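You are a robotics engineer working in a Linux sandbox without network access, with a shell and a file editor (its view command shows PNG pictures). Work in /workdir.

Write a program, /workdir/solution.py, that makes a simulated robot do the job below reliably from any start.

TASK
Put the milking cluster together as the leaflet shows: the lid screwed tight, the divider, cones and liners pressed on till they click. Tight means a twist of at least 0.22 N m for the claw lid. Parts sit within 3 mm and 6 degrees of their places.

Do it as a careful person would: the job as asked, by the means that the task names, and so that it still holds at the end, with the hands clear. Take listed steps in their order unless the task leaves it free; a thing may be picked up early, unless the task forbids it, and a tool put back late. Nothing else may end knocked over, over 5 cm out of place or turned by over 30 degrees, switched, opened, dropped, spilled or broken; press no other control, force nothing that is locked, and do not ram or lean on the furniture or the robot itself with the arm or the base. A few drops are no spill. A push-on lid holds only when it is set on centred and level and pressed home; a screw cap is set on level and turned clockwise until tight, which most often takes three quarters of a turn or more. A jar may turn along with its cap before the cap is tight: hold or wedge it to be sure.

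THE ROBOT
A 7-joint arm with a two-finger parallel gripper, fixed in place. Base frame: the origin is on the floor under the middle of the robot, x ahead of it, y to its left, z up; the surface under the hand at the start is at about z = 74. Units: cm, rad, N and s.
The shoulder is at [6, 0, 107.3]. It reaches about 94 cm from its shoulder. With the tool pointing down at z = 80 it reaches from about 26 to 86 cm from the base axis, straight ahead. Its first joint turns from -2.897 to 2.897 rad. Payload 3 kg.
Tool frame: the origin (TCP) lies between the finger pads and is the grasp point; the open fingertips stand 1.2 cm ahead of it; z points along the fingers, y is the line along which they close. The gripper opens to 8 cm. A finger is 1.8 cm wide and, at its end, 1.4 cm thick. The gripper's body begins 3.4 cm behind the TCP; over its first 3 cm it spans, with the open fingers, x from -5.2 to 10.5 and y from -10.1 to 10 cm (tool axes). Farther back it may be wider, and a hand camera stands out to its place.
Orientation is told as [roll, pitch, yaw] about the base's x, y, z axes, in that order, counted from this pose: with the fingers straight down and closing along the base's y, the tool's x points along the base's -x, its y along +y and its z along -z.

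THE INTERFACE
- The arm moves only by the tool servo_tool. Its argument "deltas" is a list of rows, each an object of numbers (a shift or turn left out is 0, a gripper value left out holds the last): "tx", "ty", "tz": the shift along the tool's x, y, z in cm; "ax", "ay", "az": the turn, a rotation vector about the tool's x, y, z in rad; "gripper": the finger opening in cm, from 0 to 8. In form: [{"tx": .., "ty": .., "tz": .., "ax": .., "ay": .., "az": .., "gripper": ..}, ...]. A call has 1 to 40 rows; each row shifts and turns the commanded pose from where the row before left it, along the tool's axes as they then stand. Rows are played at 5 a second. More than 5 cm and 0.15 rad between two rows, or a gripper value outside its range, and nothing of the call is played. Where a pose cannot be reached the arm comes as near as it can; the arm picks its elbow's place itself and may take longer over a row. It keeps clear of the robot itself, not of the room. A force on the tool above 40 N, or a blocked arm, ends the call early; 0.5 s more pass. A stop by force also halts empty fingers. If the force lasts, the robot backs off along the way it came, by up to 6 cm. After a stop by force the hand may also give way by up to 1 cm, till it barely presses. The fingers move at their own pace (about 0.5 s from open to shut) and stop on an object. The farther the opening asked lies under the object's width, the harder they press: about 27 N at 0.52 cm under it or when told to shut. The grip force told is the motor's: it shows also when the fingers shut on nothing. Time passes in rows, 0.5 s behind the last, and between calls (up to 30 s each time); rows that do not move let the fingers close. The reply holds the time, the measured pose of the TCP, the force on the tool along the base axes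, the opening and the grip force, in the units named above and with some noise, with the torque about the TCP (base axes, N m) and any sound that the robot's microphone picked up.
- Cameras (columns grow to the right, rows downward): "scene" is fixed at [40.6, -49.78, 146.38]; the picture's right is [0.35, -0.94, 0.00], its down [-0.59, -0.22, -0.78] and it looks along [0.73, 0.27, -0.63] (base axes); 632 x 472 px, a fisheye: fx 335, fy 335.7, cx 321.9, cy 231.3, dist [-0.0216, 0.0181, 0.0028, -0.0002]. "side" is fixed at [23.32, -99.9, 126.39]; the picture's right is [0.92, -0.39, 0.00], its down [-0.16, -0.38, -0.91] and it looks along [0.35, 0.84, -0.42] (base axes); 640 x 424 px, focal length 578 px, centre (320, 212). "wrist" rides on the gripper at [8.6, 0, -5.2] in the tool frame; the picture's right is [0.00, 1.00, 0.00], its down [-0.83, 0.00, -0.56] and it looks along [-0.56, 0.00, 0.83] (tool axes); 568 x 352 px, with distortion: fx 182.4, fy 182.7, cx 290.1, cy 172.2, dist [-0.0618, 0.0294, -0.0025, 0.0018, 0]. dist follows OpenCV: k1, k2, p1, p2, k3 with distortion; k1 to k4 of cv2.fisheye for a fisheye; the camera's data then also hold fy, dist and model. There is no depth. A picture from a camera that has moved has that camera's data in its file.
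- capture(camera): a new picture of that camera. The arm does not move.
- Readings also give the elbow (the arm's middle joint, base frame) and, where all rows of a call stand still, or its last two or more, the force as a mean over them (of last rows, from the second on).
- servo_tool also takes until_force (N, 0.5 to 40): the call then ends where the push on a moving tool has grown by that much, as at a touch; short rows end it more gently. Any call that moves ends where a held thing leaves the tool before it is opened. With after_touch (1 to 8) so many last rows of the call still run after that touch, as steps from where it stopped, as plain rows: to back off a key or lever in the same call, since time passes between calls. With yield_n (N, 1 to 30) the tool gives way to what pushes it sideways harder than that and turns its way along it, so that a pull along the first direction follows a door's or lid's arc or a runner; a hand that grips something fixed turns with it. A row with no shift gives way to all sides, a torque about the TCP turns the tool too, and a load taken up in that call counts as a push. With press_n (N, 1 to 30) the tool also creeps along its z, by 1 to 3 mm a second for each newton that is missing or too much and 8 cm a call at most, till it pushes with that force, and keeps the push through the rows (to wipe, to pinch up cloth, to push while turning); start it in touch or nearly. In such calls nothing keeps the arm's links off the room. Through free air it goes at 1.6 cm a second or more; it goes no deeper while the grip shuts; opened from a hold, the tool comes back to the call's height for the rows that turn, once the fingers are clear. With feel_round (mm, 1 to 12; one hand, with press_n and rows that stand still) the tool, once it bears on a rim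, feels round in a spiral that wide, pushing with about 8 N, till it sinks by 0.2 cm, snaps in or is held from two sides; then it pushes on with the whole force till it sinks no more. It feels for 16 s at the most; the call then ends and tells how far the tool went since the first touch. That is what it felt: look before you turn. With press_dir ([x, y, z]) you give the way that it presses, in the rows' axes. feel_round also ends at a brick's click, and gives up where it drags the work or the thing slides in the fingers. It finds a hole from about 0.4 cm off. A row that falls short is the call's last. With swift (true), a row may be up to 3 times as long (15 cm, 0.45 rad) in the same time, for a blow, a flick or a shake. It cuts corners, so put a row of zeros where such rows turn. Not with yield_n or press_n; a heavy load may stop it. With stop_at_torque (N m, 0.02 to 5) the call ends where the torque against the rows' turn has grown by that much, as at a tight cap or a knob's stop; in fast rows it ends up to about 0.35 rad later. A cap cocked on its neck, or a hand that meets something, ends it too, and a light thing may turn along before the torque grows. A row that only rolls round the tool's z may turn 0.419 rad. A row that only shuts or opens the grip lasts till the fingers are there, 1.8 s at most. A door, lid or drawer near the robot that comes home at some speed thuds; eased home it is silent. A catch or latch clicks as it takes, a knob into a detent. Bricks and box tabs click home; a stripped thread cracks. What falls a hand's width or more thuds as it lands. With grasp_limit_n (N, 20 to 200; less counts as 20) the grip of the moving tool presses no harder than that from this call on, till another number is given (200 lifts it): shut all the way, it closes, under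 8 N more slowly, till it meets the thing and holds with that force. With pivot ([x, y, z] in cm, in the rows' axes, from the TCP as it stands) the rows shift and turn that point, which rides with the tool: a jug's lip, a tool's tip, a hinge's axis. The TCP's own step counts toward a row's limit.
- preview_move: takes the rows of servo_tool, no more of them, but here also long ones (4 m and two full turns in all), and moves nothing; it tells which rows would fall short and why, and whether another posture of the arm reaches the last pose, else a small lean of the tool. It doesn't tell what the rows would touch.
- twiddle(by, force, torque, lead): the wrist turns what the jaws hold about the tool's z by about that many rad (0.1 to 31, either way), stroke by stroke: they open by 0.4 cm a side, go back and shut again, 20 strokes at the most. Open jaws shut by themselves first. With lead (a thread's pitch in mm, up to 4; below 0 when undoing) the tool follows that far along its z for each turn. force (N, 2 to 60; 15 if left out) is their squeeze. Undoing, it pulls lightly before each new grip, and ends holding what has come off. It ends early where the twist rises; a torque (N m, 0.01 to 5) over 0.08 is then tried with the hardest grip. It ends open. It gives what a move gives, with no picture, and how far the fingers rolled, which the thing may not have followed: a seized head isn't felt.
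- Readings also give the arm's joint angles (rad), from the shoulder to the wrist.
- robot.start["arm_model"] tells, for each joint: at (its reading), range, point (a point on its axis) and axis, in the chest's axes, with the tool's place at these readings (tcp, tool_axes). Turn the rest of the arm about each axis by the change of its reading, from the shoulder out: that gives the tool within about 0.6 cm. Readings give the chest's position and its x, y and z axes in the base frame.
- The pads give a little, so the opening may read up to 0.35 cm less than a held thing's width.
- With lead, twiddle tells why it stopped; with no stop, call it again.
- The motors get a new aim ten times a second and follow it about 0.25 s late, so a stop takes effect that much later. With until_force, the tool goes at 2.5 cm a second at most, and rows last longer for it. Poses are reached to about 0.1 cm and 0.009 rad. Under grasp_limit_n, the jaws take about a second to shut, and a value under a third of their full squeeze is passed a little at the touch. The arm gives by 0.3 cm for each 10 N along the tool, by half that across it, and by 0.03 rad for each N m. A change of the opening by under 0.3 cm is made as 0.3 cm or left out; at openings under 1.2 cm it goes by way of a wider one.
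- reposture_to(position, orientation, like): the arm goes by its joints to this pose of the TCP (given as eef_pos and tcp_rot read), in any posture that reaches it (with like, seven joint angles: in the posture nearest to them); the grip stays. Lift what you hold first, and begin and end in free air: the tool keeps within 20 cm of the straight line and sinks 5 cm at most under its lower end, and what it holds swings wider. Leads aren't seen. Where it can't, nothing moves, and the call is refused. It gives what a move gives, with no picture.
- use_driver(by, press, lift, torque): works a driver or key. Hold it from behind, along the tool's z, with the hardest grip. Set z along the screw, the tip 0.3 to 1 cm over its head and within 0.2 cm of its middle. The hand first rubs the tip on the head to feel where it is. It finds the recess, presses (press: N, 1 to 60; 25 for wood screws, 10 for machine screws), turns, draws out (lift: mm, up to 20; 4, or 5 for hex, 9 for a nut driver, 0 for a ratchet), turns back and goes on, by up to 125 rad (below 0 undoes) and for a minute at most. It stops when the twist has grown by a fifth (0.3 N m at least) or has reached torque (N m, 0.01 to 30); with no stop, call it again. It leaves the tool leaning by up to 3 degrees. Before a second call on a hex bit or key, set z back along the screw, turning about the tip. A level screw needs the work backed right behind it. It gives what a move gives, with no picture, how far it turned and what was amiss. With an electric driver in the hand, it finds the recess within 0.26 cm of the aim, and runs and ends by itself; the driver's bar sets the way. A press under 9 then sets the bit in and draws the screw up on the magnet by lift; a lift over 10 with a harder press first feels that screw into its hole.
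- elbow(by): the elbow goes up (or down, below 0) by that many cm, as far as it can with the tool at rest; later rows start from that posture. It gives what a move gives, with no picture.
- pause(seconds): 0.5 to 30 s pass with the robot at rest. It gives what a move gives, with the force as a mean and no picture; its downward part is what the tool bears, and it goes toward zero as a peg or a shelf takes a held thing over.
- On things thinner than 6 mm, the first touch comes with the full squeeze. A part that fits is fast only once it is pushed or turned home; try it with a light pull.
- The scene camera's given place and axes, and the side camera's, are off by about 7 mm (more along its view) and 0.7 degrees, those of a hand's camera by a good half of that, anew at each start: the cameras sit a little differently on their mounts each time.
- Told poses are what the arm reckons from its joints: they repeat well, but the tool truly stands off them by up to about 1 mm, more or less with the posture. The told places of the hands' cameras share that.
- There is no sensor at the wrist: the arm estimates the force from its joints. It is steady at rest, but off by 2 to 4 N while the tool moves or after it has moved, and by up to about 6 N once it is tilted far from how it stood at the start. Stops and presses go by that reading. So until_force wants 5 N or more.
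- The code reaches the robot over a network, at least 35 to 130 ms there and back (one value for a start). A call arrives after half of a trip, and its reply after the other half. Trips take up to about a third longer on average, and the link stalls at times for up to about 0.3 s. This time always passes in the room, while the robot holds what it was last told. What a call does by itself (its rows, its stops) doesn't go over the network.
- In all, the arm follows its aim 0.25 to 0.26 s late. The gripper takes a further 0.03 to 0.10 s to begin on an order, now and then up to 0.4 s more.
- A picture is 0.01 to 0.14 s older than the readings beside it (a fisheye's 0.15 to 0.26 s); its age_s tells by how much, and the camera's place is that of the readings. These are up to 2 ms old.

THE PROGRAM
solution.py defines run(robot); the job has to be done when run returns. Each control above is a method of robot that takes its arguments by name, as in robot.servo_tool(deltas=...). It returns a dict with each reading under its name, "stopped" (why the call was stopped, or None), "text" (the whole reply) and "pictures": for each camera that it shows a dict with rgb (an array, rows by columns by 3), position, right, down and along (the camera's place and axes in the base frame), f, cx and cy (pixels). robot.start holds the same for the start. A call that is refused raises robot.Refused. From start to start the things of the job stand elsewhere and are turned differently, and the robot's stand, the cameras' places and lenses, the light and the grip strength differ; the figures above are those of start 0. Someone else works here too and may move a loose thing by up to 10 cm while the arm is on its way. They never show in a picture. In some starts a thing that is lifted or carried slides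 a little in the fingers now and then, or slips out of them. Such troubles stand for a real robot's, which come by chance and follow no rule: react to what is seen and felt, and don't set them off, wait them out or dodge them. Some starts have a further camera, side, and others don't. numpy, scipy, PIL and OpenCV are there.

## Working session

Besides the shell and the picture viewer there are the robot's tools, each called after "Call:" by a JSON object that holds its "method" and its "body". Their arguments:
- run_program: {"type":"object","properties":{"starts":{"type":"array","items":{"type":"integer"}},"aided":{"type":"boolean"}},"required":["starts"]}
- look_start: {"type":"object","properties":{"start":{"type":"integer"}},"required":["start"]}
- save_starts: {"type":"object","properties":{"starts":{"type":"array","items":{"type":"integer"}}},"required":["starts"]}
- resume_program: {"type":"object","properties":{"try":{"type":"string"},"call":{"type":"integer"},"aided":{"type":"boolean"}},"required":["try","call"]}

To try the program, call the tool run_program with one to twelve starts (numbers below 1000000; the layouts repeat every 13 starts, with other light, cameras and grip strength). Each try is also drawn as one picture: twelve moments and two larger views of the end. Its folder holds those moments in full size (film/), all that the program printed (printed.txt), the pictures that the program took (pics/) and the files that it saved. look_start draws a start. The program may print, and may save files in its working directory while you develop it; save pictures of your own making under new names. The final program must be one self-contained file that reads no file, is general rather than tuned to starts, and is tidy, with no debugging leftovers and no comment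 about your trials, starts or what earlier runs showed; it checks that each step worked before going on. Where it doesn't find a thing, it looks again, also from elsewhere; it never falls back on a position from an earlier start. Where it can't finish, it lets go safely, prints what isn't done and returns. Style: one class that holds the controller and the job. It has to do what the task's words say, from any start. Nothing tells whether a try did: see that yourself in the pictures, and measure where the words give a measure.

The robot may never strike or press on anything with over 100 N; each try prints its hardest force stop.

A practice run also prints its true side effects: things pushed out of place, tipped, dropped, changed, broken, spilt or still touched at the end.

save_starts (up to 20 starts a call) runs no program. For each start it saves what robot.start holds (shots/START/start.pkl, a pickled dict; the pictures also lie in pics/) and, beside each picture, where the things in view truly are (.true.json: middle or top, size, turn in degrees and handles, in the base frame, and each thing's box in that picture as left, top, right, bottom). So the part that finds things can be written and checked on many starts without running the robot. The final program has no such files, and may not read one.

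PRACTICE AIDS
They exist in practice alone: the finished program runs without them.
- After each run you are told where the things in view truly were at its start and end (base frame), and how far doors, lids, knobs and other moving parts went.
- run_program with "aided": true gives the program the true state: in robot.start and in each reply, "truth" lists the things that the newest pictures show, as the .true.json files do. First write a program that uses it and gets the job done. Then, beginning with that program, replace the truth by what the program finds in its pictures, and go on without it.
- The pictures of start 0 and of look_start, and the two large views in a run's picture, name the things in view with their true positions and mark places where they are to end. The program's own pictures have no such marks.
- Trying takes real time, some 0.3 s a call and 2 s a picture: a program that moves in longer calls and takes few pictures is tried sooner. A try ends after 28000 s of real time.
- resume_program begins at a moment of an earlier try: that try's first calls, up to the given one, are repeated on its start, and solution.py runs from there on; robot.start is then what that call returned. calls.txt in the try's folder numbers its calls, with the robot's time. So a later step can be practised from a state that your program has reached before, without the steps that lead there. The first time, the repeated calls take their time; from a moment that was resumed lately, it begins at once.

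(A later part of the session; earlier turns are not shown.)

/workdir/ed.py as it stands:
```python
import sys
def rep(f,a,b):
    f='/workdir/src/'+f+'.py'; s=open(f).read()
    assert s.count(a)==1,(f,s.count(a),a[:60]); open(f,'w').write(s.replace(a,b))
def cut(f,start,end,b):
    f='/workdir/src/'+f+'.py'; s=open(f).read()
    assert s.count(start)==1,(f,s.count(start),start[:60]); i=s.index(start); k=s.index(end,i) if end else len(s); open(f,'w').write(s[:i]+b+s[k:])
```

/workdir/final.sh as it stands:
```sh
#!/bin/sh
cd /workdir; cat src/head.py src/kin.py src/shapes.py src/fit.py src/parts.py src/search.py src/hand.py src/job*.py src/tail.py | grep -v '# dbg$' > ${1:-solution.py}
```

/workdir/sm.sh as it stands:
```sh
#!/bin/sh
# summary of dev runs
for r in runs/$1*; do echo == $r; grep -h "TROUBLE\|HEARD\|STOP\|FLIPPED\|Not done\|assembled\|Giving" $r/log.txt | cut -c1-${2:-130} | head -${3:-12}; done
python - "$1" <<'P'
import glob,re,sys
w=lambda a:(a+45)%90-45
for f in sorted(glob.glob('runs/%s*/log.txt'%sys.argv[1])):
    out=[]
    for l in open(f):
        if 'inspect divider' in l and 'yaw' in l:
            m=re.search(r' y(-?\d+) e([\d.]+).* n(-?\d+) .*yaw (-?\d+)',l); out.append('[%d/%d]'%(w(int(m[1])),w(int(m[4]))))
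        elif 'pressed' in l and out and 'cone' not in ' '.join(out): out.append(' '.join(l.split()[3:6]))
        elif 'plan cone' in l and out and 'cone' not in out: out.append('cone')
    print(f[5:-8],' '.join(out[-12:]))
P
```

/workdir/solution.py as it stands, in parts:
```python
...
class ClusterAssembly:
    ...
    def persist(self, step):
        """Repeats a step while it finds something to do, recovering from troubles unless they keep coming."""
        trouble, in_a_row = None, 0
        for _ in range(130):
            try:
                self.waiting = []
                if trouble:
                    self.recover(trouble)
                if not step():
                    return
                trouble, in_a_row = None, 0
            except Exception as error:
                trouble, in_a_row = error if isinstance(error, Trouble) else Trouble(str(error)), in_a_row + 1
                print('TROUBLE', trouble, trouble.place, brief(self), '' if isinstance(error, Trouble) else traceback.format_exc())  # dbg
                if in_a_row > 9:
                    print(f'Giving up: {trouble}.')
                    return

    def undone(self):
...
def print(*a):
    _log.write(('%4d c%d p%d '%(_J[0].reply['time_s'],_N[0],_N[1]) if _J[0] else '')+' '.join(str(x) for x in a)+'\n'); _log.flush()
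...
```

Call:
{"method": "run_program", "body": {"starts": [133,134,135,136,141,144]}}

```text
start 133: the program ran to its end; ended at 1568 s after 1179 calls; force stops 0; side effects: none; picture: runs/046_start133/film.png
truly, at the start (base frame, cm): valve ball middle [53.3, 46.2, 75.0], turned -71.0 degrees; claw seal middle [77.7, 39.3, 75.8], turned -92.0 degrees; teat cup shell middle [75.4, -49.7, 79.9], turned 105.0 degrees; teat cup shell middle [54.3, -11.0, 79.9], turned 165.0 degrees; teat cup shell middle [54.3, -26.1, 79.9], turned 85.0 degrees; teat cup shell middle [62.6, -44.2, 79.9], turned -3.0 degrees; claw lid middle [79.1, 20.1, 76.8], turned 15.0 degrees; air divider middle [81.4, 4.1, 75.1], turned 51.0 degrees; amber sight cone middle [60.5, 25.0, 76.1], turned -52.0 degrees; teat cup liner middle [64.7, 23.7, 76.1], turned 153.0 degrees; amber sight cone middle [54.9, 53.4, 76.1], turned 117.0 degrees; teat cup liner middle [79.4, -8.8, 76.1], turned -153.0 degrees; amber sight cone middle [80.4, 11.3, 76.1], turned 79.0 degrees; teat cup liner middle [70.2, -24.6, 76.3], turned -19.0 degrees; amber sight cone middle [67.3, 34.5, 76.1], turned -91.0 degrees; teat cup liner middle [66.8, -34.9, 76.1], turned -169.0 degrees
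truly, at the end (base frame, cm): valve ball middle [67.1, 2.0, 77.2], turned -113.0 degrees; claw seal middle [67.1, 2.0, 78.7], turned -70.0 degrees; teat cup shell middle [60.0, -4.4, 86.4], turned -90.0 degrees; teat cup shell middle [72.8, 8.4, 86.4], turned -87.0 degrees; teat cup shell middle [72.8, -4.4, 86.4], turned -88.0 degrees; teat cup shell middle [60.1, 8.4, 86.4], turned -89.0 degrees; claw lid middle [67.0, 2.0, 80.9], turned -151.0 degrees; air divider middle [67.0, 2.0, 83.0], turned 92.0 degrees; amber sight cone middle [73.4, -4.4, 80.2], turned -107.0 degrees; teat cup liner middle [73.4, 8.4, 90.2], turned -139.0 degrees; amber sight cone middle [60.6, -4.4, 80.2], turned 69.0 degrees; teat cup liner middle [60.6, 8.4, 90.2], turned -82.0 degrees; amber sight cone middle [73.4, 8.4, 80.2], turned 57.0 degrees; teat cup liner middle [73.4, -4.4, 90.2], turned -107.0 degrees; amber sight cone middle [60.6, 8.4, 80.2], turned -87.0 degrees; teat cup liner middle [60.6, -4.4, 90.2], turned -75.0 degrees

start 134: the program ran to its end; ended at 1972 s after 1495 calls; force stops 0; side effects: none; picture: runs/046_start134/film.png
truly, at the start (base frame, cm): valve ball middle [49.0, 22.6, 75.0], turned 124.0 degrees; claw seal middle [78.7, 40.1, 75.8], turned -90.0 degrees; teat cup shell middle [50.6, 4.7, 79.9], turned 50.0 degrees; teat cup shell middle [62.5, -20.6, 79.9], turned 103.0 degrees; teat cup shell middle [57.7, -29.4, 79.9], turned 125.0 degrees; teat cup shell middle [66.9, -39.8, 79.9], turned 75.0 degrees; claw lid middle [74.4, 24.3, 76.8], turned 6.0 degrees; air divider middle [65.4, 26.0, 75.1], turned -43.0 degrees; amber sight cone middle [62.2, 46.9, 76.1], turned -161.0 degrees; teat cup liner middle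 [78.2, 4.1, 76.1], turned -49.0 degrees; amber sight cone middle [64.8, 34.3, 76.1], turned -106.0 degrees; teat cup liner middle [70.0, -20.1, 76.1], turned 134.0 degrees; amber sight cone middle [57.7, 21.9, 76.1], turned -111.0 degrees; teat cup liner middle [67.3, -13.1, 76.1], turned 148.0 degrees; amber sight cone middle [63.6, 53.4, 76.1], turned -9.0 degrees; teat cup liner middle [85.1, -36.2, 76.3], turned 151.0 degrees
truly, at the end (base frame, cm): valve ball middle [67.0, 7.0, 77.2], turned 123.0 degrees; claw seal middle [67.0, 7.0, 78.7], turned -76.0 degrees; teat cup shell middle [72.9, 13.4, 86.4], turned -92.0 degrees; teat cup shell middle [72.8, 0.6, 86.4], turned -88.0 degrees; teat cup shell middle [60.1, 13.4, 86.4], turned -90.0 degrees; teat cup shell middle [60.0, 0.6, 86.4], turned -89.0 degrees; claw lid middle [67.0, 7.0, 80.9], turned -171.0 degrees; air divider middle [67.0, 7.0, 83.0], turned -90.0 degrees; amber sight cone middle [60.6, 13.4, 80.2], turned -166.0 degrees; teat cup liner middle [73.4, 0.6, 90.2], turned -81.0 degrees; amber sight cone middle [73.4, 0.6, 80.2], turned -141.0 degrees; teat cup liner middle [73.5, 13.4, 90.2], turned -42.0 degrees; amber sight cone middle [73.4, 13.4, 80.2], turned -123.0 degrees; teat cup liner middle [60.6, 13.4, 90.2], turned 140.0 degrees; amber sight cone middle [60.6, 0.6, 80.2], turned -112.0 degrees; teat cup liner middle [60.6, 0.6, 90.2], turned -62.0 degrees

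start 135: the program ran to its end; ended at 1972 s after 1461 calls; force stops 0; side effects: none; picture: runs/046_start135/film.png
truly, at the start (base frame, cm): valve ball middle [78.3, 3.6, 75.0], turned -169.0 degrees; claw seal middle [76.8, 31.2, 75.8], turned -85.0 degrees; teat cup shell middle [67.1, -27.2, 79.9], turned 171.0 degrees; teat cup shell middle [43.4, -25.5, 79.9], turned -160.0 degrees; teat cup shell middle [52.3, -11.3, 79.9], turned -124.0 degrees; teat cup shell middle [57.2, -53.2, 79.9], turned -75.0 degrees; claw lid middle [79.9, 11.9, 76.8], turned -116.0 degrees; air divider middle [67.3, 42.1, 75.1], turned 166.0 degrees; amber sight cone middle [53.6, 21.4, 76.1], turned -120.0 degrees; teat cup liner middle [79.3, -11.2, 76.2], turned -42.0 degrees; amber sight cone middle [42.3, -5.7, 76.1], turned 25.0 degrees; teat cup liner middle [83.9, -45.7, 76.1], turned -64.0 degrees; amber sight cone middle [62.7, 10.4, 76.1], turned 32.0 degrees; teat cup liner middle [66.3, -41.9, 76.1], turned -125.0 degrees; amber sight cone middle [67.4, 26.8, 76.1], turned -108.0 degrees; teat cup liner middle [53.2, -42.8, 76.1], turned -126.0 degrees
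truly, at the end (base frame, cm): valve ball middle [66.9, -8.1, 77.2], turned -162.0 degrees; claw seal middle [67.0, -8.0, 78.7], turned -101.0 degrees; teat cup shell middle [72.9, -1.6, 86.4], turned -86.0 degrees; teat cup shell middle [72.9, -14.4, 86.4], turned -89.0 degrees; teat cup shell middle [60.0, -14.4, 86.4], turned -90.0 degrees; teat cup shell middle [60.0, -1.6, 86.4], turned -90.0 degrees; claw lid middle [67.0, -8.0, 80.9], turned 75.0 degrees; air divider middle [67.0, -8.0, 83.0], turned 91.0 degrees; amber sight cone middle [60.6, -1.6, 80.2], turned -164.0 degrees; teat cup liner middle [73.4, -14.4, 90.2], turned -101.0 degrees; amber sight cone middle [73.4, -14.4, 80.2], turned -47.0 degrees; teat cup liner middle [60.6, -14.4, 90.2], turned -45.0 degrees; amber sight cone middle [73.4, -1.6, 80.2], turned 5.0 degrees; teat cup liner middle [60.6, -1.6, 90.2], turned -92.0 degrees; amber sight cone middle [60.6, -14.4, 80.2], turned -173.0 degrees; teat cup liner middle [73.4, -1.6, 90.2], turned -107.0 degrees

start 136: the program ran to its end; ended at 1915 s after 1414 calls; force stops 0; side effects: none; picture: runs/046_start136/film.png
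truly, at the start (base frame, cm): valve ball middle [81.2, 34.8, 75.8], turned 118.0 degrees; claw seal middle [78.0, 45.0, 75.8], turned -90.0 degrees; teat cup shell middle [60.4, -3.8, 79.9], turned -111.0 degrees; teat cup shell middle [65.1, -38.3, 79.9], turned -50.0 degrees; teat cup shell middle [45.0, 0.4, 79.9], turned -37.0 degrees; teat cup shell middle [52.6, -37.3, 79.9], turned -94.0 degrees; claw lid middle [63.5, 50.9, 76.0], turned 142.0 degrees; air divider middle [74.2, 28.9, 75.9], turned 65.0 degrees; amber sight cone middle [77.6, 16.5, 76.1], turned -155.0 degrees; teat cup liner middle [61.8, 9.3, 79.3], turned -6.0 degrees; amber sight cone middle [56.9, 19.1, 76.1], turned 173.0 degrees; teat cup liner middle [77.0, -1.3, 76.1], turned -53.0 degrees; amber sight cone middle [65.1, 21.3, 76.1], turned 37.0 degrees; teat cup liner middle [72.1, -24.7, 76.3], turned -32.0 degrees; amber sight cone middle [55.9, 27.4, 76.1], turned -162.0 degrees; teat cup liner middle [86.0, -36.5, 76.1], turned 74.0 degrees
truly, at the end (base frame, cm): valve ball middle [66.9, 6.9, 77.2], turned -14.0 degrees; claw seal middle [67.0, 7.0, 78.7], turned -75.0 degrees; teat cup shell middle [72.8, 0.6, 86.4], turned -88.0 degrees; teat cup shell middle [60.0, 13.4, 86.4], turned -88.0 degrees; teat cup shell middle [72.8, 13.4, 86.4], turned -89.0 degrees; teat cup shell middle [60.0, 0.6, 86.4], turned -89.0 degrees; claw lid middle [67.0, 7.0, 80.9], turned -94.0 degrees; air divider middle [67.0, 7.0, 83.0], turned 89.0 degrees; amber sight cone middle [73.4, 13.4, 80.2], turned -160.0 degrees; teat cup liner middle [73.4, 13.4, 90.2], turned -69.0 degrees; amber sight cone middle [60.6, 13.4, 80.2], turned 171.0 degrees; teat cup liner middle [60.6,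 13.4, 90.2], turned -88.0 degrees; amber sight cone middle [73.4, 0.6, 80.2], turned 32.0 degrees; teat cup liner middle [73.4, 0.6, 90.2], turned 165.0 degrees; amber sight cone middle [60.6, 0.6, 80.2], turned 167.0 degrees; teat cup liner middle [60.6, 0.6, 90.2], turned -98.0 degrees

start 141: the program ran to its end; ended at 2012 s after 1496 calls; force stops 0; side effects: none; picture: runs/046_start141/film.png
truly, at the start (base frame, cm): valve ball middle [84.0, 38.1, 75.0], turned -167.0 degrees; claw seal middle [73.7, 30.0, 75.8], turned -90.0 degrees; teat cup shell middle [56.8, -14.2, 79.9], turned 116.0 degrees; teat cup shell middle [57.6, -37.0, 79.9], turned -53.0 degrees; teat cup shell middle [71.5, -62.9, 79.9], turned 177.0 degrees; teat cup shell middle [63.1, -49.9, 79.9], turned -170.0 degrees; claw lid middle [66.7, 12.2, 76.5], turned 51.0 degrees; air divider middle [57.8, 35.0, 75.1], turned -79.0 degrees; amber sight cone middle [81.4, 1.9, 76.1], turned -152.0 degrees; teat cup liner middle [75.2, -7.1, 76.6], turned 37.0 degrees; amber sight cone middle [70.6, 39.3, 76.1], turned -124.0 degrees; teat cup liner middle [53.0, -48.5, 76.1], turned 98.0 degrees; amber sight cone middle [58.9, 14.2, 76.1], turned -178.0 degrees; teat cup liner middle [76.1, -16.7, 76.3], turned -18.0 degrees; amber sight cone middle [56.9, -3.1, 76.1], turned 75.0 degrees; teat cup liner middle [70.3, -34.1, 76.3], turned 103.0 degrees
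truly, at the end (base frame, cm): valve ball middle [67.1, -8.1, 77.2], turned 118.0 degrees; claw seal middle [67.0, -8.0, 78.7], turned -104.0 degrees; teat cup shell middle [72.9, -1.6, 86.4], turned -91.0 degrees; teat cup shell middle [72.9, -14.5, 86.4], turned -90.0 degrees; teat cup shell middle [60.1, -14.4, 86.4], turned -89.0 degrees; teat cup shell middle [60.0, -1.6, 86.4], turned -91.0 degrees; claw lid middle [67.0, -8.0, 80.9], turned -154.0 degrees; air divider middle [67.0, -8.0, 83.0], turned -90.0 degrees; amber sight cone middle [73.4, -14.4, 80.2], turned -148.0 degrees; teat cup liner middle [60.6, -1.6, 90.2], turned -31.0 degrees; amber sight cone middle [60.6, -14.4, 80.2], turned 171.0 degrees; teat cup liner middle [60.6, -14.4, 90.2], turned 116.0 degrees; amber sight cone middle [60.6, -1.6, 80.2], turned 171.0 degrees; teat cup liner middle [73.4, -1.6, 90.2], turned -165.0 degrees; amber sight cone middle [73.4, -1.6, 80.2], turned 45.0 degrees; teat cup liner middle [73.4, -14.5, 90.2], turned 169.0 degrees

start 144: the program ran to its end; ended at 1768 s after 1323 calls; force stops 0; side effects: none; picture: runs/046_start144/film.png
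truly, at the start (base frame, cm): valve ball middle [59.7, 5.9, 75.0], turned -165.0 degrees; claw seal middle [78.0, 30.0, 75.8], turned -90.0 degrees; teat cup shell middle [78.3, -3.0, 79.9], turned 69.0 degrees; teat cup shell middle [46.6, -18.8, 79.9], turned -139.0 degrees; teat cup shell middle [67.5, -27.8, 79.9], turned -62.0 degrees; teat cup shell middle [57.6, -41.8, 79.9], turned 157.0 degrees; claw lid middle [92.0, 21.4, 76.0], turned -101.0 degrees; air divider middle [67.7, -14.0, 75.6], turned -45.0 degrees; amber sight cone middle [47.8, 22.2, 76.1], turned -16.0 degrees; teat cup liner middle [53.4, -3.9, 76.1], turned 93.0 degrees; amber sight cone middle [64.9, 20.9, 76.1], turned 88.0 degrees; teat cup liner middle [54.4, -17.3, 76.3], turned 75.0 degrees; amber sight cone middle [67.8, 12.5, 76.1], turned 119.0 degrees; teat cup liner middle [78.3, -14.3, 76.1], turned 114.0 degrees; amber sight cone middle [57.1, 22.7, 76.1], turned -120.0 degrees; teat cup liner middle [71.7, -55.4, 76.1], turned -165.0 degrees
truly, at the end (base frame, cm): valve ball middle [66.9, -7.9, 77.2], turned -34.0 degrees; claw seal middle [67.0, -8.0, 78.7], turned -165.0 degrees; teat cup shell middle [60.1, -1.6, 86.4], turned -88.0 degrees; teat cup shell middle [72.9, -14.4, 86.4], turned -92.0 degrees; teat cup shell middle [72.9, -1.6, 86.4], turned -92.0 degrees; teat cup shell middle [60.1, -14.4, 86.4], turned -89.0 degrees; claw lid middle [67.0, -8.0, 80.9], turned 131.0 degrees; air divider middle [67.0, -8.0, 83.0], turned 0.0 degrees; amber sight cone middle [60.6, -14.4, 80.2], turned -24.0 degrees; teat cup liner middle [73.5, -14.4, 90.2], turned -123.0 degrees; amber sight cone middle [73.4, -14.4, 80.2], turned 54.0 degrees; teat cup liner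 middle [73.5, -1.6, 90.2], turned -136.0 degrees; amber sight cone middle [73.4, -1.6, 80.2], turned 92.0 degrees; teat cup liner middle [60.6, -1.6, 90.2], turned -131.0 degrees; amber sight cone middle [60.6, -1.6, 80.2], turned -153.0 degrees; teat cup liner middle [60.6, -14.4, 90.2], turned -148.0 degrees
```

```bash
cd /workdir && ./sm.sh 046 150 10 | head -70; for r in runs/046*; do echo $r; grep -h "twiddle\|pressed" $r/log.txt | cut -c1-110 | head -12; done | head -80
```

```text
== runs/046_start133
1568 c1179 p123 The cluster is assembled.
== runs/046_start134
 700 c525 p61 TROUBLE the cone is not where it was [62.18 46.78 76.15] p [62.23, 46.83, 81.47] F [0.4, -0.2, 1.1] g 4.73/0.1   
1971 c1495 p161 The cluster is assembled.
== runs/046_start135
 979 c723 p80   HEARD thud
 980 c723 p80 TROUBLE the shell slipped out [ 58.53 -29.3   74.  ] p [58.53, -29.3, 95.65] F [0.8, 1.1, 0.7] g 0.0/21.5 the held thing left the tool; 
1972 c1461 p160 The cluster is assembled.
== runs/046_start136
1915 c1414 p150 The cluster is assembled.
== runs/046_start141
1776 c1318 p144   HEARD thud
1778 c1318 p144 TROUBLE the liner slipped out [ 61.93 -29.51  74.  ] p [61.93, -29.51, 102.54] F [0.4, -3.8, -1.5] g 0.0/27.5 the held thing left the 
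2011 c1496 p177 The cluster is assembled.
== runs/046_start144
 478 c346 p46 TROUBLE the shell slipped out [77.84 -2.65 74.  ] p [77.84, -2.65, 89.27] F [-0.2, 0.2, -1.5] g 0.0/24.1 stopped in row 5: the held thin
1767 c1323 p142 The cluster is assembled.
046_start133 
046_start134 
046_start135 
046_start136 
046_start141 
046_start144 
runs/046_start133
 337 c242 p33   pressed -0.02 True
 447 c303 p39   twiddle 9.425 p [66.92, 2.0, 80.69] F [-0.7, 0.1, 0.4] g 7.39/0.0 the twist at the wrist rose 
 555 c389 p48   pressed -0.01 True
1318 c988 p107   pressed 0.00 True
1400 c1050 p112   pressed 0.00 True
1479 c1111 p117   pressed 0.02 True
1560 c1175 p122   pressed 0.02 True
runs/046_start134
 319 c232 p33   pressed -0.06 True
 429 c295 p39   twiddle 9.355 p [66.96, 6.97, 80.87] F [0.9, -0.7, 0.8] g 7.24/0.0 the twist at the wrist rose
 540 c386 p48   pressed -0.03 True
1508 c1155 p129   pressed -0.01 True
1588 c1216 p134   pressed -0.01 True
1727 c1320 p144   pressed 0.00 True
1921 c1465 p157   pressed -0.02 True
runs/046_start135
 316 c222 p33   pressed 0.37 True
 483 c321 p44   twiddle 9.512 p [66.94, -7.96, 80.91] F [1.6, -0.9, 0.7] g 7.37/0.0 the twist at the wrist ros
 598 c413 p53   pressed 0.03 True
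1501 c1119 p128   pressed 0.05 True
1590 c1187 p133   pressed 0.03 True
1727 c1288 p143   pressed 0.06 True
1918 c1428 p156   pressed 0.02 True
runs/046_start136
 410 c289 p38   pressed 0.04 True
 575 c386 p49   twiddle 9.233 p [67.07, 6.85, 80.53] F [-1.1, -0.6, 2.8] g 7.3/0.0 the twist at the wrist rose
 686 c472 p58   pressed 0.07 True
1500 c1115 p123   pressed 0.09 True
1587 c1180 p128   pressed 0.10 True
1674 c1246 p133   pressed 0.10 True
1862 c1381 p146   pressed 0.09 True
runs/046_start141
 380 c270 p38   pressed 0.01 True
 544 c365 p49   twiddle 9.39 p [67.04, -7.97, 80.69] F [-1.4, -2.3, -2.3] g 7.34/0.0 the twist at the wrist ro
 660 c455 p58   pressed 0.06 True
1569 c1158 p131   pressed 0.08 True
1654 c1224 p136   pressed 0.07 True
1737 c1287 p141   pressed 0.09 True
2004 c1492 p176   pressed 0.09 True
runs/046_start144
 322 c225 p33   pressed 0.00 True
 369 c262 p36   pressed 0.00 True
 657 c443 p59   twiddle 9.495 p [67.02, -7.97, 80.46] F [-1.3, 1.4, 0.1] g 7.46/0.1 the twist at the wrist ros
 757 c524 p68   pressed 0.03 True
1464 c1093 p121   pressed 0.05 True
1545 c1154 p126   pressed 0.05 True
1630 c1220 p131   pressed 0.05 True
1760 c1319 p141   pressed 0.05 True
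```

View /workdir/runs/046_start144/film.png

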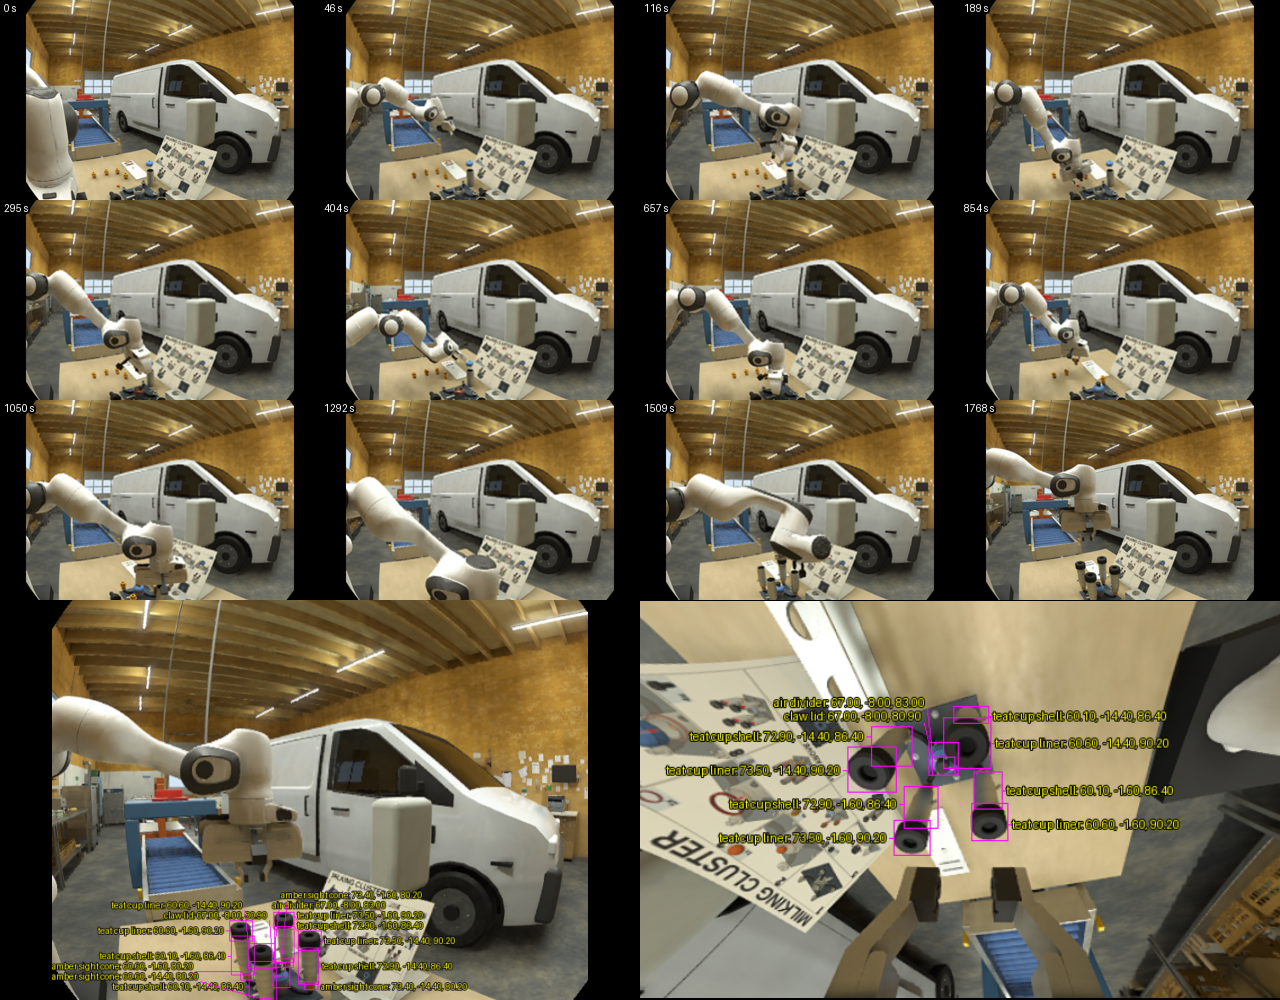

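```bash
cd /workdir && ./final.sh && python lint.py solution.py | grep -v shadow; awk 'length>120' solution.py; grep -n "print(\|open(\|pickle\|dbg\|truth\|import " solution.py; python -c "
import ast,sys
t=ast.parse(open('solution.py').read()); print([n.name for n in t.body if isinstance(n,ast.ClassDef)])"; grep -n "#" solution.py | cut -c1-150; md5sum solution.py; cp solution.py final_v6.py
```

```text
unread fields {None}
7:import numpy as np
8:import cv2
9:from types import SimpleNamespace as Record
10:from scipy import ndimage
11:from scipy.spatial.transform import Rotation
1863:                    print(f'Giving up: {trouble}.')
1887:        print(f'Not done: {undone} not properly in place.' if undone else 'The cluster is assembled.')
['Thing', 'Trouble', 'ClusterAssembly']
105:# ---------------------------------------------------------------- shapes
194:# ---------------------------------------------------------------- pictures
360:# ---------------------------------------------------------------- the parts
416:    shapes['conveyor'] = make_shape([block((-45, 62.5, -10), (22, 100, 12.3))], spacing=3, cell=1)  # from the claw
420:# For each kind: how many there are, its colour, into how many headings a full turn is cut, and the ways it
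421:# may rest as (tilt in degrees, height of the cross-section by which it is recognised).
440:# The leaflet's steps in their order. Each has its places on the claw and the height of the part's foot there; above
441:# that, the heights at which it meets its mate and at which the hand lets go; and how many degrees the hand may lean.
454:# ---------------------------------------------------------------- finding things
456:# How far a fit may shift and turn a thing, and over how many pixels it looks for edges, round by round.
591:    if thing.kind == 'shell':  # seen from above, its sides mirror the table and only the bore stands out
631:# ---------------------------------------------------------------- the hand
701:# Grips of each kind: height of the grip point, its distance from the axis, the width there, how far it lies
702:# ahead of the TCP, by how many degrees the jaws are twisted from square, and a cost. From ROUGH on, a grip
703:# only serves to bring the thing to a handier place. A SHALLOW grip has to be soft, or it squeezes the thing out.
796:    # ------------------------------------------------------------ moving
931:    # ------------------------------------------------------------ looking
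1182:    # ------------------------------------------------------------ planning
1255:            if thing.kind == 'lid':  # the hand swings right round while it screws
1361:    # ------------------------------------------------------------ handling
1518:    # ------------------------------------------------------------ the steps
1540:        elif thing.kind == 'divider':  # it no longer turns once it has clicked, so it is looked at before the press
1582:        for seal in self.things if kind == 'lid' else ():  # the lid only gets home on a seal that is home
1592:        if thing.kind == 'seal':  # each press bears on another part of the ring
05bc4688c19f3d02db6ab1ffd514e50a  solution.py
```

```bash
cd /workdir && python - <<'E'
from ed import *
rep('kin',"import numpy as np\nimport cv2\nfrom types import SimpleNamespace as Record\n","from types import SimpleNamespace as Record\n\nimport cv2\nimport numpy as np\n")
rep('job5',"""                if in_a_row > 9:
                    print(f'Giving up: {trouble}.')
                    return
""","""                print(f'Giving up: {trouble}.' if in_a_row > 9 else f'Looking again: {trouble}.')
                if in_a_row > 9:
                    return
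""")
E
./final.sh && python lint.py solution.py | grep -v shadow; awk 'length>120' solution.py; sed -n 1,20p solution.py; sed -n 1846,1895p solution.py; python -c "import solution"; md5sum solution.py; cp solution.py final_v6.py; rm -rf src_v6; cp -r src src_v6
```

```text
unread fields {None}
"""Puts a milking cluster together: ball, seal, lid, divider, cones, shells and liners, in the leaflet's order.

Models of the parts and fixtures are fitted to the edges in pictures of the wrist camera. Grasps and ways are planned
against these models, whatever stands in the way is set aside first, and each step is checked by sight, by its click
or by its torque. After any trouble the robot looks again and plans anew. Lengths are in cm, angles in rad.
"""
from types import SimpleNamespace as Record

import cv2
import numpy as np
from scipy import ndimage
from scipy.spatial.transform import Rotation

UP = np.array([0.0, 0.0, 1.0])
TOOL_DOWN = np.diag([-1.0, 1.0, -1.0])


def turn(vector):
    return Rotation.from_rotvec(vector).as_matrix()

                self.move_rack(rack, [(self.rack_home, 0)])
                return True
        return False

    def persist(self, step):
        """Repeats a step while it finds something to do, recovering from troubles unless they keep coming."""
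        trouble, in_a_row = None, 0
        for _ in range(130):
            try:
                self.waiting = []
                if trouble:
                    self.recover(trouble)
                if not step():
                    return
                trouble, in_a_row = None, 0
            except Exception as error:
                trouble, in_a_row = error if isinstance(error, Trouble) else Trouble(str(error)), in_a_row + 1
                print(f'Giving up: {trouble}.' if in_a_row > 9 else f'Looking again: {trouble}.')
                if in_a_row > 9:
                    return

    def undone(self):
        """What is not as the leaflet shows."""
        for kind in STEPS:
            good = sum(thing.fast and (kind not in NIPPLES or abs(twist_of(thing)) < 0.1)
                       for thing in self.things if thing.kind == kind)
            if good < KINDS[kind].count:
                yield f'{KINDS[kind].count - good} {kind}'

    def leave(self):
        """Lowers anything still held until it touches, lets go and takes the hand away."""
        if self.held:
            lowest = apply(self.held.pose, self.held.shape.points)[:, 2].min()
            self.slide(raised(self.tool, self.table - lowest), 0.3, until_force=9)
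        if self.held or self.reply['finger_force'] > 3:
            self.let_go(min(8, self.opening + 2))
        self.slide(raised(self.tool, HOVER), until_force=15)

    def run(self):
        for step in (self.advance, self.put_rack_back, self.leave):
            self.persist(step)
        undone = ', '.join(self.undone())
        print(f'Not done: {undone} not properly in place.' if undone else 'The cluster is assembled.')


def run(robot):
    ClusterAssembly(robot).run()
1123c5a51ef461cad6d1d01a0a18589d  solution.py
```

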